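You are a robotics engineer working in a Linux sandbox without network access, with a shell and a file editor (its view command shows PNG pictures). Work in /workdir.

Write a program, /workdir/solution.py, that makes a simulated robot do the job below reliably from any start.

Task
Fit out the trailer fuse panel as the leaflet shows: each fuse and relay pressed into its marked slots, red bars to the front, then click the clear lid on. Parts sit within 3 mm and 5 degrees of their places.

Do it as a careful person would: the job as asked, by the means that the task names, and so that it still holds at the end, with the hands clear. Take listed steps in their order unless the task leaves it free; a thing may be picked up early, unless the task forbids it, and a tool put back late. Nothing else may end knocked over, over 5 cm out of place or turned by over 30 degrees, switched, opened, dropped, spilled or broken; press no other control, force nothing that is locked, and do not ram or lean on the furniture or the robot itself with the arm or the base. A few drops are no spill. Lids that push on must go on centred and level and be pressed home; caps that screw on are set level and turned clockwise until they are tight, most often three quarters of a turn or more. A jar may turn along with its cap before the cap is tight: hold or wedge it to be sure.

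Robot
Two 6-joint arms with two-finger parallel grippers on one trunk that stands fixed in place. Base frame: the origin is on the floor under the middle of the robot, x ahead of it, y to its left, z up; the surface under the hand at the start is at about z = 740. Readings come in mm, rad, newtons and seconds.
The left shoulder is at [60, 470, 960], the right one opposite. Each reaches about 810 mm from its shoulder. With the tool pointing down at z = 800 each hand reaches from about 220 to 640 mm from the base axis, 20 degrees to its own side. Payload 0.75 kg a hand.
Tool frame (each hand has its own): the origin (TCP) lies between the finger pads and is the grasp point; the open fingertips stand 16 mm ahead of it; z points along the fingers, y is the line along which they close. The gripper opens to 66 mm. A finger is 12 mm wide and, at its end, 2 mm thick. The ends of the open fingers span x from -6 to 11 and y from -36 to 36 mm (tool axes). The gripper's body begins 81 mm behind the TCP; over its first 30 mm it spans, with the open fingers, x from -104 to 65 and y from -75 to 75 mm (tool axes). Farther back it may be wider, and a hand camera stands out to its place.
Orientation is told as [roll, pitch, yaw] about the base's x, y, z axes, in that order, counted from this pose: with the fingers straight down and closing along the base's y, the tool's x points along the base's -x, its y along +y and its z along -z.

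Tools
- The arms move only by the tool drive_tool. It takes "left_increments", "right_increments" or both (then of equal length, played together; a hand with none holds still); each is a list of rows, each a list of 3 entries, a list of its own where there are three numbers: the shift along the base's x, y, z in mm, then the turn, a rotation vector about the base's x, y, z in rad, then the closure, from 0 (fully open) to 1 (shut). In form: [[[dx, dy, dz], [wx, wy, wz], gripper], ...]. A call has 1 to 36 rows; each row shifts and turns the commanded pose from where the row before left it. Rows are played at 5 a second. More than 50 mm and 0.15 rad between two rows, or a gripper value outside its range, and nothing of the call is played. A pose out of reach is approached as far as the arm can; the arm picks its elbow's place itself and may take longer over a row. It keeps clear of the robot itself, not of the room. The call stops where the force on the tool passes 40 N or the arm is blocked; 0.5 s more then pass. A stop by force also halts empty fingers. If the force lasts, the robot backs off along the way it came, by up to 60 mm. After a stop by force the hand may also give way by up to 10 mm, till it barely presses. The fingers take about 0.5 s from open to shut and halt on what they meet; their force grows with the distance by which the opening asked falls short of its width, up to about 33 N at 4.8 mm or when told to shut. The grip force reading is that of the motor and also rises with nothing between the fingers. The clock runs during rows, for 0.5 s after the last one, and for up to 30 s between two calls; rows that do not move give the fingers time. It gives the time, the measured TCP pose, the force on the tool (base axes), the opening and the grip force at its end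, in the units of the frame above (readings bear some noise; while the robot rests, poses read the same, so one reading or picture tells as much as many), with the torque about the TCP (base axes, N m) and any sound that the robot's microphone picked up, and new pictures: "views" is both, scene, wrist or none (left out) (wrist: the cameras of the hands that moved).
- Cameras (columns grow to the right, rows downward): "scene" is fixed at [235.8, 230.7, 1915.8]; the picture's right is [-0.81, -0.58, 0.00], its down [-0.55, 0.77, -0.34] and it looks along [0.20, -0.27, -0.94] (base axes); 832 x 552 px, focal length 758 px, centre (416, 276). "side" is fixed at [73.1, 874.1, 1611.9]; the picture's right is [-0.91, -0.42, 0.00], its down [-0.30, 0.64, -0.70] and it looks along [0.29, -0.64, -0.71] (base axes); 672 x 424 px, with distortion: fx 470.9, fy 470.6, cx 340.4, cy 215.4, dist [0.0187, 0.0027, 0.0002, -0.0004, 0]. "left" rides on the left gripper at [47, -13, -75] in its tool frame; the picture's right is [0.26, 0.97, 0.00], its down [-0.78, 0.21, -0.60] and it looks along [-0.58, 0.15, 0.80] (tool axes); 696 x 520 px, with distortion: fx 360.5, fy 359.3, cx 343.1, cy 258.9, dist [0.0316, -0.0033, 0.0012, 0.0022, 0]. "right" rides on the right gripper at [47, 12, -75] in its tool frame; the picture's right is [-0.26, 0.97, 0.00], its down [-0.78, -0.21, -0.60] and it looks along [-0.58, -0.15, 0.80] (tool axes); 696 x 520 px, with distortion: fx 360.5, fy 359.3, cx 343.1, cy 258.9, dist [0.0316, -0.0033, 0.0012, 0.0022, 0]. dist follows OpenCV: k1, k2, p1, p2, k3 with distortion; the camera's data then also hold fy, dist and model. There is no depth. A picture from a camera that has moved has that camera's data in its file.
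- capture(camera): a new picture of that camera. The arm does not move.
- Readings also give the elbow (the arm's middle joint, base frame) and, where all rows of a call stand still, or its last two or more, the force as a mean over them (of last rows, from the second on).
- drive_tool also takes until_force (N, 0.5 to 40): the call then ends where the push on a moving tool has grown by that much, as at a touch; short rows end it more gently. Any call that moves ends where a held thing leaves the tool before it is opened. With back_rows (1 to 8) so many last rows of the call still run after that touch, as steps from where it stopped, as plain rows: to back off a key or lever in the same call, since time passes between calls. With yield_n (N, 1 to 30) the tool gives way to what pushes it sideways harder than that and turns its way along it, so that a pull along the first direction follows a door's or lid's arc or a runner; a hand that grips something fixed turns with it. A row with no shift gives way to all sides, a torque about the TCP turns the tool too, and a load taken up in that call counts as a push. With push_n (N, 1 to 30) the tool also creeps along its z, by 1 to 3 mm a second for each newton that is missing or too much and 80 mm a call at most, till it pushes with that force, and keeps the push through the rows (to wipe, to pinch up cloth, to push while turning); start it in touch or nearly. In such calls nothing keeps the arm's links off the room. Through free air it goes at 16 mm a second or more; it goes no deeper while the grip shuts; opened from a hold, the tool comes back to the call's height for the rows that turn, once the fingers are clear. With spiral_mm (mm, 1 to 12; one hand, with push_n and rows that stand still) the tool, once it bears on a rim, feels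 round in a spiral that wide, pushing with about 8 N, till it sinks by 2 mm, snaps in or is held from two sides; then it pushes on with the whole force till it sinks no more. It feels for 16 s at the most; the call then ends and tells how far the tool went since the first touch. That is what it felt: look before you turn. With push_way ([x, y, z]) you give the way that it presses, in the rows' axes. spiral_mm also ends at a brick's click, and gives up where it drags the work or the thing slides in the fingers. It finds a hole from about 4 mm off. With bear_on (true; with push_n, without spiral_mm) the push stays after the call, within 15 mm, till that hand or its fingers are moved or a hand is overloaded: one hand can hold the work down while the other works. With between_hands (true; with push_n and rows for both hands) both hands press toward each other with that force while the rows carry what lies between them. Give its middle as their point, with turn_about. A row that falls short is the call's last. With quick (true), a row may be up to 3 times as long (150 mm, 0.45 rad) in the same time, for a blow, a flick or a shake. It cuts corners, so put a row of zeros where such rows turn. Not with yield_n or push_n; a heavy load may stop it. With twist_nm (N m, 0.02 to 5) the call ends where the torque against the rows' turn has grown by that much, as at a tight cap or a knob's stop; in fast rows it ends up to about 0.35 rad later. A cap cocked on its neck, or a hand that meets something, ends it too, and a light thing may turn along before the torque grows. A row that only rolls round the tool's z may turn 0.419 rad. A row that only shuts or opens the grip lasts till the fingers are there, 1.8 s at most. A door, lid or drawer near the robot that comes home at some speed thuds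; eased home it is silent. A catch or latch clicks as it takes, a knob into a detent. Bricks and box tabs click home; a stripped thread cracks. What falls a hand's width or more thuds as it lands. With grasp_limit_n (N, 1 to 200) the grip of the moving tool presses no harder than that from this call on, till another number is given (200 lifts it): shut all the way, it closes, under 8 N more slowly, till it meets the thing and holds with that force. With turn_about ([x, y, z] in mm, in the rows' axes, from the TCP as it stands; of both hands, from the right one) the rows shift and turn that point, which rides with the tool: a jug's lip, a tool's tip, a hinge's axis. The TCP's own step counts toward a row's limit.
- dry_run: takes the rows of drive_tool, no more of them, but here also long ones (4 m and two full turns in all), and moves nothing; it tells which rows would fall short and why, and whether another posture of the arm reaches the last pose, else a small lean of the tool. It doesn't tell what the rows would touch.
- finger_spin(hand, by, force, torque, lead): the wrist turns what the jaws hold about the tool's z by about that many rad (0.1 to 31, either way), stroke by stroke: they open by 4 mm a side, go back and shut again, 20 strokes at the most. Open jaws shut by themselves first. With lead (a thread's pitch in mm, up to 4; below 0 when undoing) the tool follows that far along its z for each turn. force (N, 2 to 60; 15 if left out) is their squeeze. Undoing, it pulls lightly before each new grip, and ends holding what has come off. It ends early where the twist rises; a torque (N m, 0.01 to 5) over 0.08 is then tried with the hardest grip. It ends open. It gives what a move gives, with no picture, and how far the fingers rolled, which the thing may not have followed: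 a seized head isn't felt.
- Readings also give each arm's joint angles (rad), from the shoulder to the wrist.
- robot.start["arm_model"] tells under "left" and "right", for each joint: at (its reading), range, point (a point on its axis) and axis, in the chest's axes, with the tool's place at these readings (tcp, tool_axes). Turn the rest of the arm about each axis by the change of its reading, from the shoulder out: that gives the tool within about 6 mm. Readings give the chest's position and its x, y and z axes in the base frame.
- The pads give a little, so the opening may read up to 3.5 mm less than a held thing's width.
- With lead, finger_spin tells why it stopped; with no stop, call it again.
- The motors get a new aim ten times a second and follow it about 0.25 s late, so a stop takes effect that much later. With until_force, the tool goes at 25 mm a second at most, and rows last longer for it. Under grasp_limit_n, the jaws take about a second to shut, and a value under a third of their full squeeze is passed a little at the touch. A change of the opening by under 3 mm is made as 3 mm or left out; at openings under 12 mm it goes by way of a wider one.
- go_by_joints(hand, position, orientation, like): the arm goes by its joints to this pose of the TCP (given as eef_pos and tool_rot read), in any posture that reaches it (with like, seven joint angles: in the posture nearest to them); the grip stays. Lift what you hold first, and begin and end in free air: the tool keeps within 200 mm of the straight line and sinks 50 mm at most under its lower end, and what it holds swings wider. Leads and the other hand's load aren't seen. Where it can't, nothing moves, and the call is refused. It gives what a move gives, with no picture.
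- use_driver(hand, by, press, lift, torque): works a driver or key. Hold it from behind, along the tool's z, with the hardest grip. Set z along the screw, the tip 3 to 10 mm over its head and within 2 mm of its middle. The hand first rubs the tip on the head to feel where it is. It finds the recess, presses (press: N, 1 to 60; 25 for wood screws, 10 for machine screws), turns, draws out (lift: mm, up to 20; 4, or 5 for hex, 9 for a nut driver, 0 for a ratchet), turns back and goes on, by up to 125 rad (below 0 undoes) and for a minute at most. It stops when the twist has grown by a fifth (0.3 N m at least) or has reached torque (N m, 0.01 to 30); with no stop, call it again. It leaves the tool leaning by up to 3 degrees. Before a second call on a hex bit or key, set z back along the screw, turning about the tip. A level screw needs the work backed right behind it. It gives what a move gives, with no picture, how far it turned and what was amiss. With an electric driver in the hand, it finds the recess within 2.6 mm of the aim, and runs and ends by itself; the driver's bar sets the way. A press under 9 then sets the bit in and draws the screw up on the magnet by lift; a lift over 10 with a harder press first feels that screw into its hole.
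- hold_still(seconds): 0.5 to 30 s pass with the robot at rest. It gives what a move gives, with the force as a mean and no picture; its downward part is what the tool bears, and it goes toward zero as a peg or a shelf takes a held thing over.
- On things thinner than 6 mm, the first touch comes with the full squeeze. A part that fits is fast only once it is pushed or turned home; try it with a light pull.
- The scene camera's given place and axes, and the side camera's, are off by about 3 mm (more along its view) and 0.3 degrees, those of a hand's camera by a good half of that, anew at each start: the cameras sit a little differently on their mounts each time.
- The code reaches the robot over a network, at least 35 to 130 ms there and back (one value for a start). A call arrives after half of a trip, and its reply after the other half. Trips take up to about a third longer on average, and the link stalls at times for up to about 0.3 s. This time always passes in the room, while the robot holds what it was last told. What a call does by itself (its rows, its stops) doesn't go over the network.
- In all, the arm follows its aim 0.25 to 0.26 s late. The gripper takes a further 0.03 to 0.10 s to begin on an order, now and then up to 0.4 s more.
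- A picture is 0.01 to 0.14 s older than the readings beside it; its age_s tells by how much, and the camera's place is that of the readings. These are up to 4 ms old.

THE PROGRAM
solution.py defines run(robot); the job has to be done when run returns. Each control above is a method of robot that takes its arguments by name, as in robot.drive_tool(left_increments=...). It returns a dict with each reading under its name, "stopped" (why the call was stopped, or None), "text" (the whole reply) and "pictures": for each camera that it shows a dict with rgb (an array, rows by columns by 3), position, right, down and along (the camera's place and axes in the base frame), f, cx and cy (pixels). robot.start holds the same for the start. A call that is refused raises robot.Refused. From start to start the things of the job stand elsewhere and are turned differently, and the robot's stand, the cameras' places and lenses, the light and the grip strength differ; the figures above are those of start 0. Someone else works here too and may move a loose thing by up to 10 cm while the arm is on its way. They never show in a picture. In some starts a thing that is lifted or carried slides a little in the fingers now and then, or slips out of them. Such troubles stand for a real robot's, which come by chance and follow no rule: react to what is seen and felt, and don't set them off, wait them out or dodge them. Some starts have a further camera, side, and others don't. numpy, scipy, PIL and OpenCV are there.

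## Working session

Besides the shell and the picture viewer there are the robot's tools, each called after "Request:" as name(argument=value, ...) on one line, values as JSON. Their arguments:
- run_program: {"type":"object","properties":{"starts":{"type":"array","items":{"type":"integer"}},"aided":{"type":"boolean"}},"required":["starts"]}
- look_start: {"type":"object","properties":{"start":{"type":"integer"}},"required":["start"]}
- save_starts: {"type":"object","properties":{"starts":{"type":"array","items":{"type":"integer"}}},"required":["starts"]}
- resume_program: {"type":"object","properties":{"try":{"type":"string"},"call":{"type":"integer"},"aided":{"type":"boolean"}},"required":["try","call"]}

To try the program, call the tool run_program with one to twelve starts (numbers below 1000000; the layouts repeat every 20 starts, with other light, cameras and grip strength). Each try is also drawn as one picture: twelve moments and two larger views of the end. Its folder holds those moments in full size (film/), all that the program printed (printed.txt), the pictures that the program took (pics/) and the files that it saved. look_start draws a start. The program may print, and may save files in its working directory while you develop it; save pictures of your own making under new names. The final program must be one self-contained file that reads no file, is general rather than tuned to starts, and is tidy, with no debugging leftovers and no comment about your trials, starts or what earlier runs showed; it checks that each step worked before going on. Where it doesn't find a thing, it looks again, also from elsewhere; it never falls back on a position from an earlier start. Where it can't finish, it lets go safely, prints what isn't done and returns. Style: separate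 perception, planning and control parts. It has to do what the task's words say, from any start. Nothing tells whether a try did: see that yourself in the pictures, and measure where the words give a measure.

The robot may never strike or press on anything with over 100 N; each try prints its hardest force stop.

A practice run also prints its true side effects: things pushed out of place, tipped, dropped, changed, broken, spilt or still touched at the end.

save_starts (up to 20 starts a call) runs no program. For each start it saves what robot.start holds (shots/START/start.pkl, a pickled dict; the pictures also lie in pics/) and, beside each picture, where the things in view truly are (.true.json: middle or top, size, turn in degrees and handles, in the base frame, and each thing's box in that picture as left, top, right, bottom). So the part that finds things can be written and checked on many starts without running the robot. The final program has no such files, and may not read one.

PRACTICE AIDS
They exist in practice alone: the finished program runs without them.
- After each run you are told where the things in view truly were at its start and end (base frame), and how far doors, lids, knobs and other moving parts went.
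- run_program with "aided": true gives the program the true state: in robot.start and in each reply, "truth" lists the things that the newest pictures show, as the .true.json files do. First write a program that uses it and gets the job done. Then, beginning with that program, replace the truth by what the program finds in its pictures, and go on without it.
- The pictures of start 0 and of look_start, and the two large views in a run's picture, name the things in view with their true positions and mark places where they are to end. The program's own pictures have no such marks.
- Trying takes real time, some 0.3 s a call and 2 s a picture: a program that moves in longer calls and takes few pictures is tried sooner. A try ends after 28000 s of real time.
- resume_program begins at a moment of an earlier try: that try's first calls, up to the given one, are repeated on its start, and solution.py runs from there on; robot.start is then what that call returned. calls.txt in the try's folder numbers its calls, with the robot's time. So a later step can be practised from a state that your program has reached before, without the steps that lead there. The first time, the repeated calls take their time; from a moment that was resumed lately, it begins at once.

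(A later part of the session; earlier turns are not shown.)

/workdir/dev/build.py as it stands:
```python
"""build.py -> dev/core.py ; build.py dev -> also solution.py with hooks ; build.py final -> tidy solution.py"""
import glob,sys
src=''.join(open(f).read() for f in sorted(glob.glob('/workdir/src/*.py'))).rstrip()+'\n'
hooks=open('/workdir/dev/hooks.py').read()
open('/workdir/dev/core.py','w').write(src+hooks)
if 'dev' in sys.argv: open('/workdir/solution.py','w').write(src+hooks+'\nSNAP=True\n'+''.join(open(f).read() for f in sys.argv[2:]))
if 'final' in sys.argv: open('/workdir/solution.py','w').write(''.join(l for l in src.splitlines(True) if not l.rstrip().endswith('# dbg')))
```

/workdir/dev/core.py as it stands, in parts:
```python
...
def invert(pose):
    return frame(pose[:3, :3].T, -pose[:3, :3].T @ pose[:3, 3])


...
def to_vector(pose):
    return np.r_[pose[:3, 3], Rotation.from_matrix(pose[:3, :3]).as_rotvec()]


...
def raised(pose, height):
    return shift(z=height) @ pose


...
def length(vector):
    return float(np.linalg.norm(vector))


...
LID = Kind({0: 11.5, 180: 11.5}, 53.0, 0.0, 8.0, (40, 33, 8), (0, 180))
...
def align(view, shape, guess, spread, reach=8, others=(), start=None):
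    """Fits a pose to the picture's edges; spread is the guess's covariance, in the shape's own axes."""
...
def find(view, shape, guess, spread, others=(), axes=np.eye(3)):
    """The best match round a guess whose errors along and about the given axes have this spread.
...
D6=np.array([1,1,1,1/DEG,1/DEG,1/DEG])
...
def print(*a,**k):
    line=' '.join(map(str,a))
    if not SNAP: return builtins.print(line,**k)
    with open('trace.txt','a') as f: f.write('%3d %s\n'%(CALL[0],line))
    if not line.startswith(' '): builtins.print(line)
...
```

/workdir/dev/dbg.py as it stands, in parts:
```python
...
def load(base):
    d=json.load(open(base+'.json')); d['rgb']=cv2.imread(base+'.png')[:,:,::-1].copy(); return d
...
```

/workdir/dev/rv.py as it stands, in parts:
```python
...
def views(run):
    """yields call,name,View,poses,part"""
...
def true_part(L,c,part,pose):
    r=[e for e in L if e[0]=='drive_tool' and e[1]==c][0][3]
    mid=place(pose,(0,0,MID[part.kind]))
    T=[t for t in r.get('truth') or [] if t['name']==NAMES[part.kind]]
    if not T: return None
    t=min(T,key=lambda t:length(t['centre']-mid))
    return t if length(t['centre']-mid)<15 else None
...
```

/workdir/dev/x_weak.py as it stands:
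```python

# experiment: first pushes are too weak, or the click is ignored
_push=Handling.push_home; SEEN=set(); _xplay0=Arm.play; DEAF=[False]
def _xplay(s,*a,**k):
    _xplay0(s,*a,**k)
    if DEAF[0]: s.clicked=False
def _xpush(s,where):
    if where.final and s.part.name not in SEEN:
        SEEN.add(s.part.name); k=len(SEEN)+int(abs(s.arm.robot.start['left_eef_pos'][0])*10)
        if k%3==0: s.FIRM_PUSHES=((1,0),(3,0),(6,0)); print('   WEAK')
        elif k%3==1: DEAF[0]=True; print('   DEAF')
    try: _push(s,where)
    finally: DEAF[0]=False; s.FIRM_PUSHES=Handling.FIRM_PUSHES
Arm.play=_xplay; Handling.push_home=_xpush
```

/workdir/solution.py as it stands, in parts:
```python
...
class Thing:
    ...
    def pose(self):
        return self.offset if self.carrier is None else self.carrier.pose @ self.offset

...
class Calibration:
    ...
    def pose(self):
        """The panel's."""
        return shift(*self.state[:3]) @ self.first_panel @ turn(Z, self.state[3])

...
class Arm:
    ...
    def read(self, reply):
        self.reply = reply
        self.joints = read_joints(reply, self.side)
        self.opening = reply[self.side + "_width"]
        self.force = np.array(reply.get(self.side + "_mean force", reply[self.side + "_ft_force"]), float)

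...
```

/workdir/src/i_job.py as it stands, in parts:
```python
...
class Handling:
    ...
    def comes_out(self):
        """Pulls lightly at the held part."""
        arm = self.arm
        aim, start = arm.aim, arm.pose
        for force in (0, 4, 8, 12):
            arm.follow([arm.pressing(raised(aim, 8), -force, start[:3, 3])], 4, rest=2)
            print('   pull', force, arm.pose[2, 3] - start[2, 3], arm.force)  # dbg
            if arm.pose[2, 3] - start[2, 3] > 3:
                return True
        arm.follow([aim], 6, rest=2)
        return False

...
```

```bash
cd /workdir; cat dev/rv.py; cat dev/dbg.py | head -40; cat src/g_planning.py
```

```text
from dbg import *
import re
def views(run):
    """yields call,name,View,poses,part"""
    L=pickle.load(open(f'{run}/log.pkl','rb'))
    pics=sorted(f[:-4] for f in glob.glob(f'{run}/pics/*.png') if re.search('_(left|right).png',f) and '/000_' not in f)
    calls=[e[1] for e in L if e[0]=='drive_tool' and e[2].get('views')=='wrist']
    pic=dict(zip(calls,pics)); parts={p.name:p for p in make_parts()}; starts=[]
    for l in open(f'{run}/trace.txt'):
        m=re.match(r'\s*(\d+)\s+== (.*?) (left|right)',l)
        if m: starts.append((int(m[1]),parts[m[2]]))
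    for e in L:
        if e[0]!='view': continue
        _,c,name,pose,riders,poses=e[:6]
        def mk(c=c,pose=pose,riders=riders):
            v=View(load(pic[c]),pose)
            for o in riders: v.cover(FINGER,pose@o)
            return v
        yield c,name,mk,poses,([None]+[p for k,p in starts if k<c])[-1]
NAMES={RELAY:'plug-in relay',FUSE:'maxi fuse',LID:'clear panel lid'}
MID={RELAY:7.5,FUSE:4.45,LID:29.6}
PANELS={0:(550,-30),1:(450,-80),2:(400,-80),3:(450,-30),4:(450,20),5:(450,-180),6:(500,-30),7:(400,-30),8:(400,-130),9:(450,20),10:(450,-80),11:(400,-80),12:(450,-30),13:(400,-180),14:(500,-180),15:(450,-30),16:(400,20),17:(500,-80),18:(500,-30),19:(500,-30)}
def true_part(L,c,part,pose):
    r=[e for e in L if e[0]=='drive_tool' and e[1]==c][0][3]
    mid=place(pose,(0,0,MID[part.kind]))
    T=[t for t in r.get('truth') or [] if t['name']==NAMES[part.kind]]
    if not T: return None
    t=min(T,key=lambda t:length(t['centre']-mid))
    return t if length(t['centre']-mid)<15 else None
def panel_error(run,c=None):
    L=pickle.load(open(f'{run}/log.pkl','rb')); s=int(run.split('start')[-1])%20
    P=[e[5][0] for e in L if e[0]=='view' and e[2] in('panel','survey') and (c is None or e[1]<=c)][-1]
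    return shift(*PANELS[s],770)@turn(Z,-90*DEG)@invert(P)
import sys; sys.path.insert(0,'/workdir/dev')
import json, pickle, glob, os, time
import cv2, numpy as np
import core
from core import *
from m import mont
def load(base):
    d=json.load(open(base+'.json')); d['rgb']=cv2.imread(base+'.png')[:,:,::-1].copy(); return d
def show(ims,cols,f='a'): mont(ims,f'/workdir/view/{f}.png',cols)
# ======================================================================================================================
# Planning
# ======================================================================================================================
JOINT_RANGE = np.array([[-2.9, -1.7, 0.5, -2.8, 0.25, -2.88], [2.9, 1.15, 2.95, 2.8, 2.1, 2.88]])
JOINT_COMFORT = np.array([0.3, 0.16, 0.3, 1.9, 0.55, 0.3])  # margins within which a posture counts as strained
LEANS = (-40, -30, -20, -10, 0, 10, 20, 30, 35, 40, 45, 50, 55, 60)
WRIST_REACH, STROKE_HEIGHT = 595.0, 40.0
TRAVEL_LEVEL, LOW_LEVEL = 900.0, 858.0  # small parts are carried low, as they would bounce far
REST_POSES = {"left": hand_pose((250, 520, 1010), 0), "right": hand_pose((250, -520, 1010), 0)}


def strain(side, pose):
    """How near the joints are to their limits; infinite for a pose that the arm can't work in."""
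    joints = inverse(SHOULDERS[side], pose)
    margins = np.minimum(joints - JOINT_RANGE[0], JOINT_RANGE[1] - joints)
    return np.inf if margins.min() < 0 else float(np.sum(np.maximum(1 - margins / JOINT_COMFORT, 0) ** 2))


def within_reach(side, pose, reach=WRIST_REACH):
    wrist = pose[:3, 3] - HAND_LENGTH * pose[:3, 2] - SHOULDERS[side]
    return shift(*wrist * min(reach / length(wrist) - 1, 0)) @ pose


class Obstacles:
    """The table, the robot's stand and the hulls of things, for telling how far a hand keeps from them."""

    def __init__(self, scene, without=None, seated=()):
        poses = {thing: scene.panel.pose @ thing.seat if thing in seated else thing.pose for thing in scene.things(without)}
        bodies = [(STAND, np.eye(4))] + [(solid, pose) for thing, pose in poses.items() for solid in thing.hull]
        self.points = np.vstack([place(pose, solid.outline) for solid, pose in bodies])
        self.planes = np.array([solid.planes @ invert(pose) for solid, pose in bodies])

    def distance(self, points):
        return (self.planes[..., :3] @ points.T + self.planes[..., 3:]).max(axis=1).min()

    def gap(self, bodies):
        """The least distance from (solid, pose) pairs."""
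        corners = np.vstack([place(pose, solid.corners) for solid, pose in bodies])
        near = self.points[((self.points > corners.min(axis=0) - 60) & (self.points < corners.max(axis=0) + 60)).all(axis=1)]
        return min(corners[:, 2].min() - TABLE_HEIGHT, self.distance(corners),
                   *(solid.distance(place(invert(pose), near)).min(initial=60) for solid, pose in bodies))

    def body_gap(self, side, tool):
        return self.gap([(solid, tool) for solid in HAND_BODIES[side]])

    def finger_gap(self, tool, opening):
        return self.gap([(FINGER, tool @ finger) for finger in finger_poses(opening)])

    def opening(self, tool, width):
        """How far to open round something so as to keep as clear of it as of its neighbours."""
        def room(play):
            return min(play, self.finger_gap(tool, width + 2 * play) + 1.5)

        return width + 2 * max((2.5, 4, 6, 9), key=lambda play: room(play) + 0.01 * play)


def route(side, start, goal, obstacles, lowest):
    """Poses that lead up, across and down to a goal, clear of the obstacles. The wrist's joints turn evenly."""
    shoulder = SHOULDERS[side]
    for level in max(lowest, min(start[2, 3], goal[2, 3])) + np.arange(0, 201, 50):
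        ends = [within_reach(side, raised(pose, max(level - pose[2, 3], 0))) for pose in (start, goal)]
        postures = np.linspace(*(inverse(shoulder, pose) for pose in ends), 9)
        across = [within_reach(side, frame(forward(shoulder, joints)[0][:3, :3], position))
                  for joints, position in zip(postures, np.linspace(*(pose[:3, 3] for pose in ends), 9))]
        if min(obstacles.body_gap(side, pose) for pose in across) > 20:
            break
    return across + [goal]


def viewpoints(side, target, obstacles, count, nearest, random):
    """Poses from which a hand's camera sees a point, in postures as unlike one another as can be."""
    poses = []
    for yaw, lean in itertools.product(np.arange(-130, 111, 20) + random.uniform(0, 20), (5, 20, 35, 50)):
        for distance in range(nearest, nearest + 161, 40):
            pose = hand_pose(target, yaw * DEG, lean * DEG) @ shift(0.2 * distance, 0, -distance)
            if strain(side, pose) < 0.8 and obstacles.body_gap(side, pose) > 40 and obstacles.finger_gap(pose, 66) > 50:
                poses.append((distance, pose))
                break
    if len(poses) < count:
        return []
    wrists = np.array([inverse(SHOULDERS[side], pose)[3:] * (1.5, 1.5, 1) for _, pose in poses])
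    remoteness = np.array([distance / 120 for distance, _ in poses])
    chosen = [int(np.argmin(remoteness + np.linalg.norm(wrists - wrists.mean(axis=0), axis=1)))]
    while len(chosen) < count:
        novelty = np.linalg.norm(wrists[:, None] - wrists[chosen], axis=2).min(axis=1)
        chosen.append(int(np.argmax(np.minimum(novelty, 1.3) / remoteness)))
    return [poses[index][1] for index in sorted(chosen, key=lambda index: wrists[index, 2])]


@dataclass(eq=False)
class Grasp:
    side: str
    tool: np.ndarray  # in the part's frame
    width: float
    cost: float = 0.0
    slack: float = 0.0  # how far the gaps round the hand may fall short


@dataclass(eq=False)
class Place:
    """Where a part can be put: its seat, or a stopover at which to take hold of it anew."""
    carrier: Thing
    offset: np.ndarray
    slotted: bool = False
    final: bool = False
    onward: float = np.inf  # cost of the rest of the way to the seat

    pose = Thing.pose


class Planner:
    """Finds the cheapest way to bring one part to its seat. The parts in seated are taken to be in theirs by then."""

    STOPOVER_COST = 3.0

    def __init__(self, scene, part, seated=()):
        self.scene, self.part, self.seated = scene, part, seated
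        self.obstacles = Obstacles(scene, part, seated)
        self.fallen = part.kind is not LID and tilt_of(part.pose) > 20 * DEG
        self.grasps = list(self.all_grasps())
        self.seats = [Place(scene.panel, part.seat @ turn(Z, yaw * DEG), True, True, yaw / 120) for yaw in part.kind.ways_round]
        self.here = Place(part.carrier, part.offset)
        self.costs = {}

    def all_grasps(self):
        """Each has a cost for leaning, for taking little of the part, and for being like one that has failed.

        A fallen part may also be taken between its top and the ends of its blades.
        """
        kind = self.part.kind
        leans, reaches = LEANS, ((0, 8),) if kind is LID else ((0, 8), (4, 8))
        holds = [(shift(z=kind.hold) @ turn(Z, yaw * DEG), width, False) for yaw, width in kind.widths.items()]
        if self.fallen:
            leans, reaches = sorted({*range(-165, 181, 15), *LEANS}), ((0, 8), (0, 4), (0, 1), (0, -1))
            span = self.part.hull[0].corners[:, 2].max() + kind.blades
            holds += [(shift(z=span / 2 - kind.blades) @ attitude, span, True) for attitude in ON_A_SIDE[:2]]
        ways = yawed(np.eye(4), kind.ways_round)
        for side, (hold, width, endwise), lean, (higher, depth) in itertools.product(SIDES, holds, leans, reaches):
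            tool = hold @ hand_pose((0, 0, higher), 0, lean * DEG) @ shift(-3, 0, depth - 16)
            failures = sum(max(np.exp(-(length(difference(failed.tool, way @ tool)[3:]) / 0.25) ** 2) for way in ways)
                           for failed in self.part.failed_grasps if failed.side == side)
            leaning = 5 if endwise else min(((lean - 20) / 35) ** 2, 4)
            yield Grasp(side, tool, width, leaning + 0.15 * higher + 0.2 * (8 - depth) + 0.7 * failures)

    def cost(self, grasp, where):
        """Of holding the part at a place."""
        if (grasp, where) not in self.costs:
            tool = where.pose @ grasp.tool
            cost = strain(grasp.side, tool) if tool[2, 2] < -0.25 else np.inf
            if cost < np.inf:
                cost = max(cost, strain(grasp.side, raised(tool, 55))) + self.tightness(grasp, tool, where is self.here)
            if cost < np.inf and where.carrier is None and self.part.kind is not LID:
                cost += self.risk(grasp, tool)
            self.costs[grasp, where] = cost
        return self.costs[grasp, where]

    def tightness(self, grasp, tool, taking):
        """The cost of narrow gaps round the hand. As a last resort, the fingers may brush a fallen part's neighbours."""
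        fingers = self.obstacles.finger_gap(tool, grasp.width + 5)
        if fingers < -(4.5 if taking and self.fallen else grasp.slack):
            return np.inf
        body = self.obstacles.body_gap(grasp.side, tool) - 7
        if body < -grasp.slack:
            return np.inf
        return 2 * max(1 - body / 20, 0) ** 2 + 2 * max(1 - fingers / 4, 0) ** 2 + (10 if taking and fingers < 0 else 0)

    def risk(self, grasp, tool):
        """The cost of bringing the hand low over spots at which something unknown may stand."""
        spots = self.doubtful_spots[np.linalg.norm(self.doubtful_spots - tool[:3, 3], axis=1) < 250]
        bodies = [(solid, tool) for solid in HAND_BODIES[grasp.side]]
        bodies += [(FINGER, tool @ pose) for pose in finger_poses(grasp.width + 12)]
        return 0.6 * sum(np.sum(solid.distance(place(invert(pose), spots)) < 5) for solid, pose in bodies)

    @cached_property
    def doubtful_spots(self):
        spots = self.scene.doubtful_spots()
        return np.vstack([spots + height * Z for height in (15, 40, 75)])

    def best_place(self, grasp, places):
        choices = [(self.cost(grasp, where) + where.onward, where) for where in places if where.onward < np.inf]
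        return min(choices, key=lambda choice: choice[0], default=(np.inf, None))

    def best_grasp(self, start, places):
        best = (np.inf, None)
        for grasp in self.grasps:
            cost = grasp.cost + self.cost(grasp, start)
            if cost < best[0]:
                best = min(best, (cost + self.best_place(grasp, places)[0], grasp), key=lambda choice: choice[0])
        return best

    @cached_property
    def stopovers(self):
        """A fuse stands loosely in another's slots, a relay on its blades, the lid on the table; a fallen part may lie."""
        scene, part = self.scene, self.part
        if part.kind is FUSE:
            spare = [other for other in scene.parts
                     if other.kind is FUSE and not (other is part or other.carrier is scene.panel or other in self.seated)]
            places = [Place(scene.panel, pose, True) for other in spare for pose in yawed(other.seat, FUSE.ways_round)]
        else:
            places = self.flat_places(None, self.free_spots, [np.eye(4)])
        if part.kind is RELAY:
            places += self.flat_places(scene.panel, [shift(*spot) for spot in BARE_PANEL_SPOTS], [np.eye(4)])
        if self.fallen:
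            places += self.flat_places(None, self.free_spots[:3], ON_A_SIDE)
        for goals in (self.seats, self.seats + places):
            for where in places:
                where.onward = self.STOPOVER_COST + self.best_grasp(where, goals)[0]
        return places

    def flat_places(self, carrier, spots, attitudes):
        corners = np.vstack([solid.corners for solid in self.part.hull])
        return [Place(carrier, pose @ raised(attitude, -place(attitude, corners)[:, 2].min()))
                for spot in spots for pose in yawed(spot, range(0, 360, 30)) for attitude in attitudes]

    @cached_property
    def free_spots(self):
        """Spots of bare table with room for the part, as near as can be to both shoulders."""
        room = length(self.part.hull[0].corners[0, :2]) + 20
        spots = [spot for spot in self.scene.bare_spots(room, self.part) if self.obstacles.distance(spot[None] + Z) > room]
        chosen = []
        for spot in sorted(spots, key=lambda spot: max(length(spot - shoulder) for shoulder in SHOULDERS.values())):
            if len(chosen) < 5 and all(length(spot - other) > 70 for other in chosen):
                chosen.append(spot)
        return [shift(*spot) for spot in chosen]

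    def choose_grasp(self):
        """The grasp to begin with, or None if there is no way."""
        cost, grasp = self.best_grasp(self.here, self.seats)
        if cost > self.STOPOVER_COST + 1:
            cost, grasp = self.best_grasp(self.here, self.seats + self.stopovers)
        return grasp

    def choose_place(self, grasp):
        """Where to put the part that is held so, or None if nowhere will do."""
        cost, where = self.best_place(grasp, self.seats)
        if cost > self.STOPOVER_COST + 1:
            cost, where = self.best_place(grasp, self.seats + self.stopovers)
        return where if cost < np.inf else None

    def any_place(self, grasp):
        """A place on the table at which to be rid of the part that is held so, or None."""
        places = self.flat_places(None, self.free_spots, [np.eye(4)] if self.part.kind is LID else [np.eye(4), *ON_A_SIDE])
        possible = [where for where in places if self.cost(grasp, where) < np.inf]
        return min(possible, key=lambda where: self.cost(grasp, where), default=None)


def next_part(scene, parts):
    """Which of the parts of one step to fit next: the first of the first order that leaves a way for each of them."""
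    @cache
    def has_way(part, seated):
        return Planner(scene, part, seated).choose_grasp() is not None

    for order in itertools.permutations(parts):
        if all(has_way(part, frozenset(order[:index])) for index, part in enumerate(order)):
            return order[0]
    return next((part for part in parts if has_way(part, frozenset())), parts[0])
```

```bash
cd /workdir; sed -n 1,344p src/c_vision.py
```

```text
# ======================================================================================================================
# Perception: matching shapes to pictures
# ======================================================================================================================
class View:
    """A picture, its camera's pose, and the pixels that the hand does not cover."""

    def __init__(self, picture, pose=None):
        self.rgb = np.asarray(picture["rgb"]).astype(np.float32)
        self.focal = np.array([picture["f"], picture.get("fy", picture["f"])], float)
        self.centre = np.array([picture["cx"], picture["cy"]], float)
        self.lens = np.array(picture.get("dist", np.zeros(5)), float)
        if pose is None:
            axes = np.array([picture["right"], picture["down"], picture["along"]], float).T
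            pose = frame(Rotation.from_matrix(axes).as_matrix(), picture["position"])
        self.pose = pose
        self.size = np.array(self.rgb.shape[1::-1])
        self.free = np.ones(self.rgb.shape[:2], np.uint8)
        self.riders = []
        smooth = cv2.GaussianBlur(self.rgb, (0, 0), 0.6)
        self.slopes = [cv2.Scharr(smooth, cv2.CV_32F, 1 - k, k, scale=1 / 32) for k in (0, 1)]
        self.grain = 2 + 4 * np.median(np.abs(self.slopes[0][::4, ::4]))

    @cached_property
    def edge_maps(self):
        """For each of twelve directions, how clearly an edge that runs that way passes near each pixel."""
        xx, xy, yy = ((self.slopes[i] * self.slopes[j]).sum(axis=2) for i, j in ((0, 0), (0, 1), (1, 1)))
        maps = []
        for angle in np.arange(12) * np.pi / 12:
            power = (xx * np.sin(angle) ** 2 - xy * np.sin(2 * angle) + yy * np.cos(angle) ** 2).clip(0)
            clarity = (power / (xx + yy + 1e-6)) ** 8 * power / (power + self.grain ** 2)
            maps.append(cv2.GaussianBlur(cv2.dilate(clarity.astype(np.float32), np.ones((3, 3))), (0, 0), 1))
        maps = np.array(maps)
        maps -= maps.mean(axis=0)
        maps[:, (0, -1)], maps[:, :, (0, -1)] = 0, 0
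        return maps

    def look_up(self, maps, index, pixels):
        pixels = np.round(pixels).clip(0, self.size - 1).astype(int)
        return maps[index, pixels[..., 1], pixels[..., 0]]

    def project(self, points):
        local = place(invert(self.pose), points)
        x, y = (local[..., k] / np.maximum(local[..., 2], 1.0) for k in (0, 1))
        k1, k2, p1, p2 = self.lens[:4]
        r2 = np.minimum(x * x + y * y, 4.0)
        gain = 1 + r2 * (k1 + r2 * k2)
        return np.stack([x * gain + 2 * p1 * x * y + p2 * (r2 + 2 * x * x),
                         y * gain + 2 * p2 * x * y + p1 * (r2 + 2 * y * y)], axis=-1) * self.focal + self.centre

    def on_level(self, pixel, height):
        """Where a pixel's ray meets a level plane."""
        matrix = np.array([[self.focal[0], 0, self.centre[0]], [0, self.focal[1], self.centre[1]], [0, 0, 1]])
        ray = self.pose[:3, :3] @ np.r_[cv2.undistortPoints(np.array([[pixel]], float), matrix, self.lens)[0, 0], 1]
        return self.pose[:3, 3] + ray * (height - self.pose[2, 3]) / min(ray[2], -0.05)

    def scale_at(self, point):
        """Pixels per mm."""
        return self.focal[0] / max(place(invert(self.pose), point)[2], 30.0)

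    def cover(self, solid, pose):
        """Takes note of a body that rides with the camera and hides what is behind it."""
        self.riders.append((solid, invert(self.pose) @ pose))
        outline = cv2.convexHull(self.project(place(pose, solid.corners)).clip(-9000, 9000).astype(np.int32))
        cv2.fillConvexPoly(self.free, outline, 0)

    def shows(self, points, others=()):
        """Whether points are in the picture and hidden neither by the hand nor by the other (shape, pose) pairs."""
        pixels = self.project(points)
        shown = ((pixels > 3) & (pixels < self.size - 4)).all(axis=-1) & (place(invert(self.pose), points)[:, 2] > 20)
        bodies = [(solid, self.pose @ offset) for solid, offset in self.riders]
        for solid, pose in bodies + [(solid, pose) for shape, pose in others for solid in shape.solids]:
            back = invert(pose)
            shown[shown] = ~solid.hides(place(back, points[shown]), place(back, self.pose[:3, 3]))
        return shown


def direction_index(steps):
    """Which of a view's edge maps holds the edges that run along these steps."""
    return np.round(np.arctan2(steps[..., 1], steps[..., 0]) * 12 / np.pi).astype(int) % 12


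def sample(image, pixels):
    grid = pixels.reshape(len(pixels), -1, 2).astype(np.float32)
    return cv2.remap(image, grid, None, cv2.INTER_LINEAR, borderMode=cv2.BORDER_REPLICATE).reshape(*pixels.shape[:-1], -1)


def sketch(view, things, origin, size, zoom):
    """Paints (shape, pose) pairs, the first undermost, as the camera would see them. Gives RGB and coverage."""
    canvas = np.zeros((2 * size[1], 2 * size[0], 4), np.uint8)

    def paint(points, colour):
        pixels = ((view.project(points) - origin + 0.5) * 2 * zoom - 0.5).clip(-9000, 9000)
        cv2.fillConvexPoly(canvas, cv2.convexHull((pixels * 16).astype(np.int32)), (*map(float, colour), 255), shift=4)

    for shape, pose in things:
        eye = place(invert(pose), view.pose[:3, 3])
        for solid in shape.solids:
            for plane, member in zip(solid.planes, solid.on_plane):
                if plane[:3] @ eye + plane[3] > 0:
                    paint(place(pose, solid.corners[member]), solid.colour * (0.72 + 0.28 * max(pose[2, :3] @ plane[:3], 0)))
            for loop, colour in solid.marks:
                if eye[2] > loop[0, 2]:
                    paint(place(pose, loop), colour)
    small = cv2.resize(canvas.astype(np.float32), tuple(size), interpolation=cv2.INTER_AREA)
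    return small[..., :3], (small[..., 3] > 254).astype(np.float32)


def colour_features(rgb):
    red, green, blue = np.moveaxis(np.sqrt(rgb + 8) * 16, -1, 0)
    return np.dstack([red - green, (red + green) / 2 - blue, (red + green + blue) / 8]).astype(np.float32)


def correlate(image, free, template, mask):
    """Normalised correlation over the pixels that both masks allow, lessened where these are few."""
    def slide(a, b):
        return cv2.matchTemplate(a, b, cv2.TM_CCORR)

    image = (image - image.mean(axis=(0, 1))) * free[..., None]
    template = (template - template[mask > 0].mean(axis=0)) * mask[..., None]
    count = np.maximum(slide(free, mask), 1)
    image_sum = np.dstack([slide(np.ascontiguousarray(image[..., k]), mask) for k in range(3)])
    template_sum = np.dstack([slide(free, np.ascontiguousarray(template[..., k])) for k in range(3)])
    product = slide(image, template) - (image_sum * template_sum).sum(axis=2) / count
    image_spread = slide((image ** 2).sum(axis=2), mask) - (image_sum ** 2).sum(axis=2) / count
    template_spread = slide(free, (template ** 2).sum(axis=2)) - (template_sum ** 2).sum(axis=2) / count
    floor = 20 * mask.sum()
    score = product / np.sqrt(np.maximum(image_spread, floor) * np.maximum(template_spread, floor))
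    return score * np.minimum(count / (0.3 * mask.sum()), 1)


def search(view, things, poses, radius, detail):
    """Slides each pose over its level, up to radius, and gives the best (score, pose).

    things are (shape, offset from the pose); detail is the number of pixels per mm to match with.
    """
    start = poses[0][:3, 3]
    scale = view.scale_at(start)
    zoom = 1 / max(1, round(scale / detail))
    corners = np.vstack([place(offset, solid.corners) for shape, offset in things for solid in shape.solids])
    reach = int(np.ceil(radius * scale * zoom)) + 1
    cell = round(1 / zoom)
    crop = view.size // cell
    image, free = (cv2.resize(a[:crop[1] * cell, :crop[0] * cell], tuple(crop), interpolation=cv2.INTER_AREA)
                   for a in (view.rgb, view.free.astype(np.float32)))
    pad = ((2 * reach,) * 2,) * 2
    image = np.pad(colour_features(image), (*pad, (0, 0)), mode="edge")
    free = np.pad((free > 0.99).astype(np.float32), pad)
    best = (0.0, poses[0])
    for pose in poses:
        pixels = view.project(place(pose, corners)) * zoom
        low = np.floor(pixels.min(axis=0)).clip(-reach, crop + reach).astype(int)
        high = np.ceil(pixels.max(axis=0)).clip(-reach, crop + reach).astype(int)
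        if (high - low).min() < 5:
            continue
        template, mask = sketch(view, [(shape, pose @ offset) for shape, offset in things], low * cell, high - low, zoom)
        if mask.sum() < 20:
            continue
        window = np.s_[low[1] + reach:high[1] + 3 * reach, low[0] + reach:high[0] + 3 * reach]
        scores = correlate(image[window], free[window], colour_features(template), mask)
        _, score, _, peak = cv2.minMaxLoc(scores)
        if score > best[0]:
            pivot = view.on_level((low + high) / 2 * cell, pose[2, 3])
            moved = view.on_level(((low + high) / 2 + peak - reach) * cell, pose[2, 3])
            best = (score, shift(*(moved - pivot)) @ pose)
    return best


@dataclass
class Match:
    pose: np.ndarray
    information: np.ndarray  # what the picture alone tells of the pose, as an inverse covariance
    share: float  # of the edge points in view that lie on an edge of the picture
    end_share: float  # the same for the edges that fix its place along its x
    count: int
    merit: float  # how well it agrees with both the picture and the guess


def edge_evidence(view, shape, pose, reach, others):
    """Per edge point in view: how it moves across its edge with the pose, and offsets and strengths of edges near it."""
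    points = place(pose, shape.points)
    seen = shape.visible(place(invert(pose), view.pose[:3, 3]))
    seen[seen] = view.shows(points[seen], others)
    if seen.sum() < 6:
        return None
    local, contrast = shape.points[seen], shape.contrast[seen]
    pixels = view.project(points[seen])
    along = unit(view.project(place(pose, local + 0.3 * shape.along[seen])) - pixels)
    across = along[:, ::-1] * (1, -1)
    steps = np.array([0.05] * 3 + [0.001] * 3)
    motion = np.stack([((view.project(place(pose @ from_vector(step), local)) - pixels) * across).sum(axis=1)
                       for step in np.diag(steps)], axis=1) / steps

    offsets = np.arange(-reach - 0.5, reach + 0.51, 0.5)
    grid = (pixels[:, None, None] + offsets[None, :, None, None] * across[:, None, None]
            + np.array([-1.5, 0, 1.5])[None, None, :, None] * along[:, None, None])
    slope_x, slope_y = (sample(slope, grid).mean(axis=2) for slope in view.slopes)
    step = slope_x * across[:, None, :1] + slope_y * across[:, None, 1:]
    magnitude = np.linalg.norm(step, axis=2) + 1e-6
    straightness = magnitude ** 2 / ((slope_x ** 2 + slope_y ** 2).sum(axis=2) + 1e-6)
    expected = np.einsum("nsc,nc->ns", step, contrast).clip(0)
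    strength = np.where(contrast.any(axis=1)[:, None], expected, magnitude)
    before, middle, after = strength[:, :-2], strength[:, 1:-1], strength[:, 2:]
    purity = (straightness * (strength / magnitude) ** 2)[:, 1:-1]
    weight = ((middle >= before) & (middle > after)) * purity * middle ** 2 / (middle ** 2 + view.grain ** 2)
    position = offsets[1:-1] + 0.25 * (before - after) / np.minimum(before - 2 * middle + after, -1e-6)
    strongest = np.argsort(-weight, axis=1)[:, :2 + int(reach // 3)]
    weight = np.take_along_axis(weight, strongest, axis=1)
    return motion, np.take_along_axis(position, strongest, axis=1).clip(-99, 99), weight, pixels


def align(view, shape, guess, spread, reach=8, others=(), start=None):
    """Fits a pose to the picture's edges; spread is the guess's covariance, in the shape's own axes."""
    prior = np.linalg.inv(spread if np.ndim(spread) == 2 else np.diag(np.square(spread)))
    pose = guess if start is None else start
    random = np.random.default_rng(0)
    for reach, starts in ((reach, 80), (min(reach, 4), 30), (2, 1)):
        evidence = edge_evidence(view, shape, pose, reach, others)
        if evidence is None:
            return Match(guess, np.zeros((6, 6)), 0.0, 0.0, 0, -np.inf)
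        motion, position, weight, _ = evidence
        departure = to_vector(invert(guess) @ pose)
        scatter = np.linalg.inv(prior + motion.T @ motion / len(motion) / (0.35 * reach) ** 2)
        steps = random.standard_normal((starts, 6)) @ np.linalg.cholesky(scatter).T
        steps[0] = 0
        trust = 4 / np.sqrt(len(motion))
        for width in np.geomspace(max(0.3 * reach, 0.7), 0.6, 10):
            gaps = position - (steps @ motion.T)[..., None]
            fits = weight * np.exp(-0.5 * (gaps / width) ** 2)
            gap = np.take_along_axis(gaps, fits.argmax(axis=2)[..., None], axis=2)[..., 0]
            fit = fits.max(axis=2)
            pull = fit * trust / width ** 2
            information = (pull[:, None, :] * motion.T) @ motion + prior
            gradient = (pull * gap) @ motion - (departure + steps) @ prior
            steps = steps + np.linalg.solve(information, gradient[..., None])[..., 0]
        total = departure + steps
        merits = fit.sum(axis=1) * trust - 0.5 * ((total @ prior) * total).sum(axis=1)
        best = merits.argmax()
        pose = pose @ from_vector(steps[best])
    good = (np.abs(gap[best]) < 0.9) & (fit[best] > 0.12)
    end_share = np.average(good, weights=unit(motion[:, :2])[:, 0] ** 2 + 1e-6)
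    return Match(pose, information[best] - prior, good.mean(), end_share, good.sum(), merits[best])


def scan(view, shape, guess, steps, others=()):
    """Scores poses by the edges under the shape's. They are the guess shifted and turned by steps, in its own axes."""
    seen = shape.visible(place(invert(guess), view.pose[:3, 3]))
    seen[seen] = view.shows(place(guess, shape.points[seen]), others)
    chosen = np.flatnonzero(seen)[::1 + seen.sum() // 120]
    rotations = guess[:3, :3] @ Rotation.from_rotvec(steps[:, 3:]).as_matrix()
    pixels, ahead = (view.project(points[chosen] @ rotations.transpose(0, 2, 1) + place(guess, steps[:, None, :3]))
                     for points in (shape.points, shape.points + shape.along))
    return view.look_up(view.edge_maps, direction_index(ahead - pixels), pixels).sum(axis=1) / max(len(chosen), 1)


def find(view, shape, guess, spread, others=(), axes=np.eye(3)):
    """The best match round a guess whose errors along and about the given axes have this spread.

    A picture tells little of how far off a thin thing is, so that is taken mostly from the guess.
    """
    axes = np.kron(np.eye(2), axes)
    covariance = axes.T @ np.diag(np.square(spread)) @ axes
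    ray = np.r_[unit(place(invert(guess), view.pose[:3, 3]) - shape.middle), 0, 0, 0]
    wider = covariance + np.outer(ray, ray) * (22 / np.ptp(shape.points, axis=0).min()) ** 2
    steps = np.random.default_rng(0).uniform(-2.4, 2.4, (6000, 6)) * spread @ axes
    scores = scan(view, shape, guess, steps, others)
    metric = np.repeat([1, np.linalg.norm(shape.points, axis=1).mean()], 3) * view.scale_at(guess[:3, 3])
    matches = [align(view, shape, guess, wider, 8, others)]
    for _ in range(4):
        step = steps[scores.argmax()]
        scores[np.linalg.norm((steps - step) * metric, axis=1) < 12] = -1
        matches.append(align(view, shape, guess, wider, 6, others, guess @ from_vector(step)))
    match = max(matches, key=lambda match: match.merit)
    match.pose = guess @ from_vector(covariance @ np.linalg.solve(wider, to_vector(invert(guess) @ match.pose)))
    return match


def likeness(rgb, colour):
    """How nearly pixels have a colour, in more or less light: from 0 to 1."""
    wanted = np.log(np.float32(colour) + 10)
    error = np.log(rgb + 10) - wanted
    light = error.mean(axis=-1)
    hue = np.square(error - light[..., None]).sum(axis=-1)
    return np.exp(-hue / (0.17 + 0.8 * wanted.std()) ** 2 - ((light + 0.15) / 0.7) ** 2)


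def scattered(poses, pivot, shifts, turns, random):
    """The poses, each shifted, and turned about a point given in its own frame, at random."""
    moved = poses.copy()
    moved[:, :3, :3] = Rotation.from_rotvec(random.normal(size=(len(poses), 3)) * turns).as_matrix() @ poses[:, :3, :3]
    moved[:, :3, 3] += (poses - moved)[:, :3, :3] @ pivot + random.normal(size=(len(poses), 3)) * shifts
    return moved


class Appraiser:
    """Scores poses of any attitude, all near one place, by the edges and colours that a view has under a shape."""

    SIGHT_LINES = unit(np.random.default_rng(0).normal(size=(300, 3)))

    def __init__(self, view, shape, near):
        self.view, self.shape, self.scale = view, shape, view.scale_at(near)
        self.chosen = np.s_[::1 + len(shape.points) // 260]
        eyes = shape.middle + length(view.pose[:3, 3] - near) * self.SIGHT_LINES
        self.visible = np.array([shape.visible(eye)[self.chosen] for eye in eyes])
        palette, self.colour_index = np.unique(shape.colours[self.chosen], axis=0, return_inverse=True)
        self.colour_maps = np.array([likeness(view.rgb, colour) for colour in palette]) * view.free

    def scores(self, poses, blur):
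        """blur is how far, in mm, an edge may lie from where a pose has it."""
        width = blur * self.scale
        maps = np.array([cv2.GaussianBlur(edges, (0, 0), width) for edges in self.view.edge_maps * self.view.free])
        maps *= np.hypot(1, width / 1.4)
        return np.concatenate([self.score_batch(poses[first:first + 4000], maps) for first in range(0, len(poses), 4000)])

    def score_batch(self, poses, edge_maps):
        view, shape = self.view, self.shape
        eyes = np.einsum("nij,ni->nj", poses[:, :3, :3], view.pose[:3, 3] - poses[:, :3, 3]) - shape.middle
        seen = self.visible[(eyes @ self.SIGHT_LINES.T).argmax(axis=1)]
        pose_index, point_index = np.nonzero(seen)
        turned, origins = poses[:, :3, :3].transpose(0, 2, 1), poses[:, None, :3, 3]
        pixels, ahead, inner = (view.project((points[self.chosen] @ turned + origins)[seen])
                                for points in (shape.points, shape.points + shape.along, shape.inner))
        edge = view.look_up(edge_maps, direction_index(ahead - pixels), pixels)
        colour = view.look_up(self.colour_maps, self.colour_index[point_index], inner)
        return np.bincount(pose_index, edge * (0.4 + colour) + 0.25 * colour, len(poses)) / np.maximum(seen.sum(axis=1), 1)


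def narrow_down(appraisers, poses, coarseness, up, random):
    """Keeps the poses that agree best with all views, and scatters them less and less. Gives the best (score, pose).

    up is the direction in the shape's frame that is to stay upward, or zeros for any attitude.
    """
    shape = appraisers[0].shape
    corners = np.vstack([solid.corners for solid in shape.solids])
    radius = np.linalg.norm(shape.points - shape.middle, axis=1).mean()
    for blur, kept in zip(coarseness * np.array([3, 2.4, 1.8, 1.3, 1, 0.7, 0.5]), (300, 200, 120, 80, 40, 20, 10)):
        poses = poses[poses[:, 2, :3] @ up >= 0.99 * length(up)]
        in_table = TABLE_HEIGHT - 2 - blur - (poses[:, 2, :3] @ corners.T + poses[:, 2, 3:]).min(axis=1)
        scores = np.mean([appraiser.scores(poses, blur) for appraiser in appraisers], axis=0) - 0.05 * in_table.clip(0)
        best = poses[np.argsort(-scores)[:kept]]
        offspring = scattered(np.repeat(best, 4000 // kept, axis=0), shape.middle, 0.8 * blur, 1.3 * blur / radius, random)
        poses = np.vstack([*yawed(best, range(0, 360, 90)), offspring])
    return scores.max(), best[0]
```

```bash
cd /workdir; cat > dev/t96.py <<'E'
from rv import *
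import sys
out=[]
for run in sys.argv[1:]:
    L=pickle.load(open(f'{run}/log.pkl','rb'))
    G={e[1]:e[6] for e in L if e[0]=='view' and e[2]=='locate'}
    left={int(l.split()[0]):l.split('left at')[1].strip() for l in open(run+'/trace.txt') if 'left at' in l}
    seated=[]
    for c,name,mk,poses,part in views(run):
        if name!='locate' or c not in left: continue
        guess=G[c]
        if guess[2,3]<755: continue
        v=mk()
        screens=[(p.shape,q) for p,q in seated if p is not part]
        size=length(part.hull[0].corners[0,:2])
        res=[]
        for sp in ([.6,.6,3.,.02,.02,.02],):
            m=find(v,part.shape,guess,sp,screens,guess[:3,:3])
            res.append((round(m.share,2),to_vector(invert(guess)@m.pose)*D6))
        hyp=[]
        for dz in (0,4.5 if part.kind is not LID else 1.5):
            m=align(v,part.shape,raised(guess,dz),[.6,.6,.4,.02,.02,.02],4,screens)
            hyp.append(round(m.merit,1))
        t=true_part(L,c,part,guess)
        print(run[5:],c,part.name,left[c],'|',*res[0],hyp,t and t['centre'][2],flush=True)
        seated.append((part,guess))
E
cd dev; python3 build.py; cd ..; (PYTHONPATH=dev timeout 500 python3 dev/t96.py runs/045_start3 runs/045_start105 > /tmp/a.txt &) ; PYTHONPATH=dev timeout 500 python3 dev/t96.py runs/045_start106 runs/045_start14 > /tmp/b.txt; sleep 3; cat /tmp/a.txt /tmp/b.txt
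```

```text
Traceback (most recent call last):
Traceback (most recent call last):
  File "/workdir/dev/t96.py", line 1, in <module>
    from rv import *
  File "/workdir/dev/rv.py", line 1, in <module>
    from dbg import *
  File "/workdir/dev/dbg.py", line 3, in <module>
    import cv2, numpy as np
ModuleNotFoundError: No module named 'cv2'
  File "/workdir/dev/t96.py", line 1, in <module>
    from rv import *
  File "/workdir/dev/rv.py", line 1, in <module>
    from dbg import *
  File "/workdir/dev/dbg.py", line 3, in <module>
    import cv2, numpy as np
ModuleNotFoundError: No module named 'cv2'
```

```bash
cd /workdir; python3 - <<'E'
p='src/i_job.py'; s=open(p).read()
s=s.replace('''        """Pulls lightly at the held part."""
        arm = self.arm
        aim, start = arm.aim, arm.pose
        for force in (0, 4, 8, 12):
''','''        """Pulls at the held part, too lightly to undo its catch."""
        arm = self.arm
        aim, start = arm.aim, arm.pose
        for force in (0, 4, 7):
''').replace("if arm.pose[2, 3] - start[2, 3] > 3:","if arm.pose[2, 3] - start[2, 3] > 1.6:")
open(p,'w').write(s)
E
python3 dev/build.py dev dev/x_weak.py; grep -n "1.6:" solution.py
```

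```text
1584:            if arm.pose[2, 3] - start[2, 3] > 1.6:
```

Request:
run_program(starts=[3,105,106,8], aided=true)

```text
start 3: the program ran to its end; ended at 737 s after 372 calls; force stops 0; side effects: none; picture: runs/046_start3/film.png
truly, at the start (base frame, mm): plug-in relay middle [440.0, -211.0, 767.0], turned -13.0 degrees; plug-in relay middle [503.0, -225.0, 767.0], turned -103.0 degrees; plug-in relay middle [378.0, -197.0, 767.0], turned 167.0 degrees; maxi fuse middle [466.0, 222.0, 765.0], turned -61.0 degrees; maxi fuse middle [385.0, 178.0, 765.0], turned -61.0 degrees; maxi fuse middle [507.0, 244.0, 765.0], turned -61.0 degrees; maxi fuse middle [426.0, 200.0, 765.0], turned -61.0 degrees; clear panel lid middle [297.0, 2.0, 770.0], turned -99.0 degrees; wooden fuse block middle [446.0, 211.0, 750.0], turned -61.0 degrees; banded short socket middle [360.0, 385.0, 759.0], turned -61.0 degrees; wooden relay block middle [440.0, -211.0, 750.0], turned -103.0 degrees; banded short socket middle [435.0, 380.0, 759.0], turned -77.0 degrees; banded deep socket middle [520.0, 380.0, 778.0], turned -109.0 degrees; banded short socket middle [370.0, 450.0, 759.0], turned -135.0 degrees; banded short socket middle [445.0, 445.0, 759.0], turned -93.0 degrees; fuse panel leaflet middle [682.0, -89.0, 873.0], turned -83.0 degrees
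truly, at the end (base frame, mm): plug-in relay middle [474.0, 23.0, 778.0], turned -90.0 degrees; plug-in relay middle [474.0, -30.0, 778.0], turned -90.0 degrees; plug-in relay middle [474.0, -82.0, 778.0], turned -89.0 degrees; maxi fuse middle [429.0, 28.0, 775.0], turned -90.0 degrees; maxi fuse middle [429.0, -11.0, 776.0], turned -90.0 degrees; maxi fuse middle [429.0, -50.0, 775.0], turned -90.0 degrees; maxi fuse middle [429.0, -87.0, 775.0], turned -90.0 degrees; clear panel lid middle [450.0, -30.0, 792.0], turned -90.0 degrees; banded short socket middle [360.0, 385.0, 759.0], turned -61.0 degrees; banded short socket middle [445.0, 445.0, 759.0], turned -93.0 degrees; banded short socket middle [435.0, 380.0, 759.0], turned -77.0 degrees; socket holder middle [460.0, 670.0, 753.0], turned -90.0 degrees; banded deep socket middle [530.0, 450.0, 778.0], turned -125.0 degrees; banded deep socket middle [520.0, 380.0, 778.0], turned -109.0 degrees; wooden relay block middle [433.0, -217.0, 750.0], turned -102.0 degrees; wooden fuse block middle [431.0, 216.0, 750.0], turned -61.0 degrees
Trying again, since the STOP relay doesn't click home.
Trying again, since the 40 A fuse doesn't click home.
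Trying again, since the lid doesn't click home.
All relays, fuses and the lid are fitted.

start 105: the program ran to its end; ended at 724 s after 370 calls; force stops 0; side effects: none; picture: runs/046_start105/film.png
truly, at the start (base frame, mm): plug-in relay middle [355.0, -372.0, 767.0], turned -16.0 degrees; plug-in relay middle [416.0, -390.0, 767.0], turned -106.0 degrees; plug-in relay middle [293.0, -355.0, 767.0], turned 164.0 degrees; maxi fuse middle [405.0, 14.0, 765.0], turned -102.0 degrees; maxi fuse middle [315.0, 33.0, 765.0], turned -102.0 degrees; maxi fuse middle [450.0, 5.0, 765.0], turned -102.0 degrees; maxi fuse middle [360.0, 24.0, 765.0], turned -102.0 degrees; clear panel lid middle [309.0, -186.0, 770.0], turned 99.0 degrees; wooden fuse block middle [383.0, 19.0, 750.0], turned -102.0 degrees; wooden relay block middle [355.0, -372.0, 750.0], turned -106.0 degrees; banded short socket middle [360.0, 235.0, 759.0], turned -61.0 degrees; banded short socket middle [435.0, 230.0, 759.0], turned -77.0 degrees; banded deep socket middle [520.0, 230.0, 778.0], turned -109.0 degrees; banded short socket middle [370.0, 300.0, 759.0], turned -135.0 degrees; fuse panel leaflet middle [694.0, -213.0, 873.0], turned -99.0 degrees; banded short socket middle [445.0, 295.0, 759.0], turned -93.0 degrees
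truly, at the end (base frame, mm): plug-in relay middle [474.0, -128.0, 778.0], turned -89.0 degrees; plug-in relay middle [474.0, -180.0, 778.0], turned -90.0 degrees; plug-in relay middle [474.0, -232.0, 778.0], turned -90.0 degrees; maxi fuse middle [429.0, -123.0, 775.0], turned -90.0 degrees; maxi fuse middle [429.0, -162.0, 775.0], turned -90.0 degrees; maxi fuse middle [429.0, -200.0, 775.0], turned -90.0 degrees; maxi fuse middle [429.0, -238.0, 775.0], turned -90.0 degrees; clear panel lid middle [450.0, -180.0, 792.0], turned 90.0 degrees; wooden relay block middle [350.0, -374.0, 750.0], turned -106.0 degrees; socket holder middle [460.0, 520.0, 753.0], turned -90.0 degrees; banded short socket middle [370.0, 300.0, 759.0], turned -135.0 degrees; banded short socket middle [445.0, 295.0, 759.0], turned -93.0 degrees; banded short socket middle [360.0, 235.0, 759.0], turned -61.0 degrees; banded short socket middle [435.0, 230.0, 759.0], turned -77.0 degrees; banded deep socket middle [530.0, 300.0, 778.0], turned -125.0 degrees
Trying again, since the STOP relay doesn't click home.
Trying again, since the 40 A fuse doesn't click home.
Trying again, since the 30 A fuse doesn't click home.
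Trying again, since the lid doesn't click home.
All relays, fuses and the lid are fitted.

start 106: the program ran to its end; ended at 828 s after 397 calls; force stops 0; side effects: none; picture: runs/046_start106/film.png
truly, at the start (base frame, mm): plug-in relay middle [450.0, -248.0, 767.0], turned 15.0 degrees; plug-in relay middle [512.0, -231.0, 767.0], turned -75.0 degrees; plug-in relay middle [388.0, -265.0, 767.0], turned -165.0 degrees; maxi fuse middle [478.0, 153.0, 765.0], turned -92.0 degrees; maxi fuse middle [386.0, 156.0, 765.0], turned -92.0 degrees; maxi fuse middle [524.0, 152.0, 765.0], turned -92.0 degrees; maxi fuse middle [432.0, 154.0, 765.0], turned -92.0 degrees; clear panel lid middle [354.0, 16.0, 770.0], turned -85.0 degrees; wooden relay block middle [450.0, -248.0, 750.0], turned -75.0 degrees; wooden fuse block middle [455.0, 154.0, 750.0], turned -92.0 degrees; banded short socket middle [410.0, 385.0, 759.0], turned -61.0 degrees
truly, at the end (base frame, mm): plug-in relay middle [524.0, 22.0, 778.0], turned -90.0 degrees; plug-in relay middle [524.0, -30.0, 778.0], turned -90.0 degrees; plug-in relay middle [524.0, -82.0, 778.0], turned -90.0 degrees; maxi fuse middle [479.0, 27.0, 775.0], turned -90.0 degrees; maxi fuse middle [479.0, -11.0, 775.0], turned -90.0 degrees; maxi fuse middle [479.0, -48.0, 775.0], turned -90.0 degrees; maxi fuse middle [479.0, -87.0, 775.0], turned -90.0 degrees; clear panel lid middle [500.0, -30.0, 792.0], turned -90.0 degrees; banded short socket middle [420.0, 450.0, 759.0], turned -135.0 degrees; banded short socket middle [410.0, 385.0, 759.0], turned -61.0 degrees; banded short socket middle [495.0, 445.0, 759.0], turned -93.0 degrees; banded short socket middle [485.0, 380.0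, 759.0], turned -77.0 degrees; socket holder middle [510.0, 670.0, 753.0], turned -90.0 degrees; banded deep socket middle [580.0, 450.0, 778.0], turned -125.0 degrees; banded deep socket middle [570.0, 380.0, 778.0], turned -109.0 degrees; wooden relay block middle [443.0, -253.0, 750.0], turned -75.0 degrees
Trying again, since the TURN relay doesn't click home.
Trying again, since the 30 A fuse doesn't click home.
All relays, fuses and the lid are fitted.

start 8: the program ran to its end; ended at 763 s after 382 calls; force stops 0; side effects: none; picture: runs/046_start8/film.png
truly, at the start (base frame, mm): plug-in relay middle [371.0, -329.0, 767.0], turned -34.0 degrees; plug-in relay middle [424.0, -365.0, 767.0], turned -124.0 degrees; plug-in relay middle [319.0, -293.0, 767.0], turned 146.0 degrees; maxi fuse middle [393.0, 98.0, 765.0], turned -118.0 degrees; maxi fuse middle [312.0, 141.0, 765.0], turned -118.0 degrees; maxi fuse middle [433.0, 76.0, 765.0], turned -118.0 degrees; maxi fuse middle [352.0, 119.0, 765.0], turned -118.0 degrees; clear panel lid middle [249.0, -67.0, 770.0], turned -93.0 degrees; wooden fuse block middle [373.0, 109.0, 750.0], turned -118.0 degrees; banded short socket middle [385.0, 280.0, 759.0], turned -77.0 degrees; wooden relay block middle [371.0, -329.0, 750.0], turned -124.0 degrees; banded short socket middle [310.0, 285.0, 759.0], turned -61.0 degrees; banded deep socket middle [470.0, 280.0, 778.0], turned -109.0 degrees; fuse panel leaflet middle [657.0, -80.0, 873.0], turned -96.0 degrees; banded short socket middle [395.0, 345.0, 759.0], turned -93.0 degrees; banded short socket middle [320.0, 350.0, 759.0], turned -135.0 degrees
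truly, at the end (base frame, mm): plug-in relay middle [424.0, -78.0, 778.0], turned -90.0 degrees; plug-in relay middle [424.0, -130.0, 778.0], turned -90.0 degrees; plug-in relay middle [424.0, -182.0, 778.0], turned -90.0 degrees; maxi fuse middle [379.0, -73.0, 775.0], turned -90.0 degrees; maxi fuse middle [379.0, -110.0, 775.0], turned -90.0 degrees; maxi fuse middle [379.0, -149.0, 775.0], turned -90.0 degrees; maxi fuse middle [379.0, -187.0, 775.0], turned -90.0 degrees; clear panel lid middle [400.0, -130.0, 792.0], turned -90.0 degrees; socket holder middle [410.0, 570.0, 753.0], turned -90.0 degrees; banded short socket middle [320.0, 350.0, 759.0], turned -135.0 degrees; wooden relay block middle [365.0, -332.0, 750.0], turned -125.0 degrees; banded short socket middle [395.0, 345.0, 759.0], turned -93.0 degrees; banded short socket middle [310.0, 285.0, 759.0], turned -61.0 degrees; banded deep socket middle [480.0, 350.0, 778.0], turned -125.0 degrees; banded short socket middle [385.0, 280.0, 759.0], turned -77.0 degrees; banded deep socket middle [470.0, 280.0, 778.0], turned -109.0 degrees
Trying again, since the TAIL relay doesn't click home.
Trying again, since the 50 A fuse doesn't click home.
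Trying again, since the 20 A fuse doesn't click home.
All relays, fuses and the lid are fitted.
```

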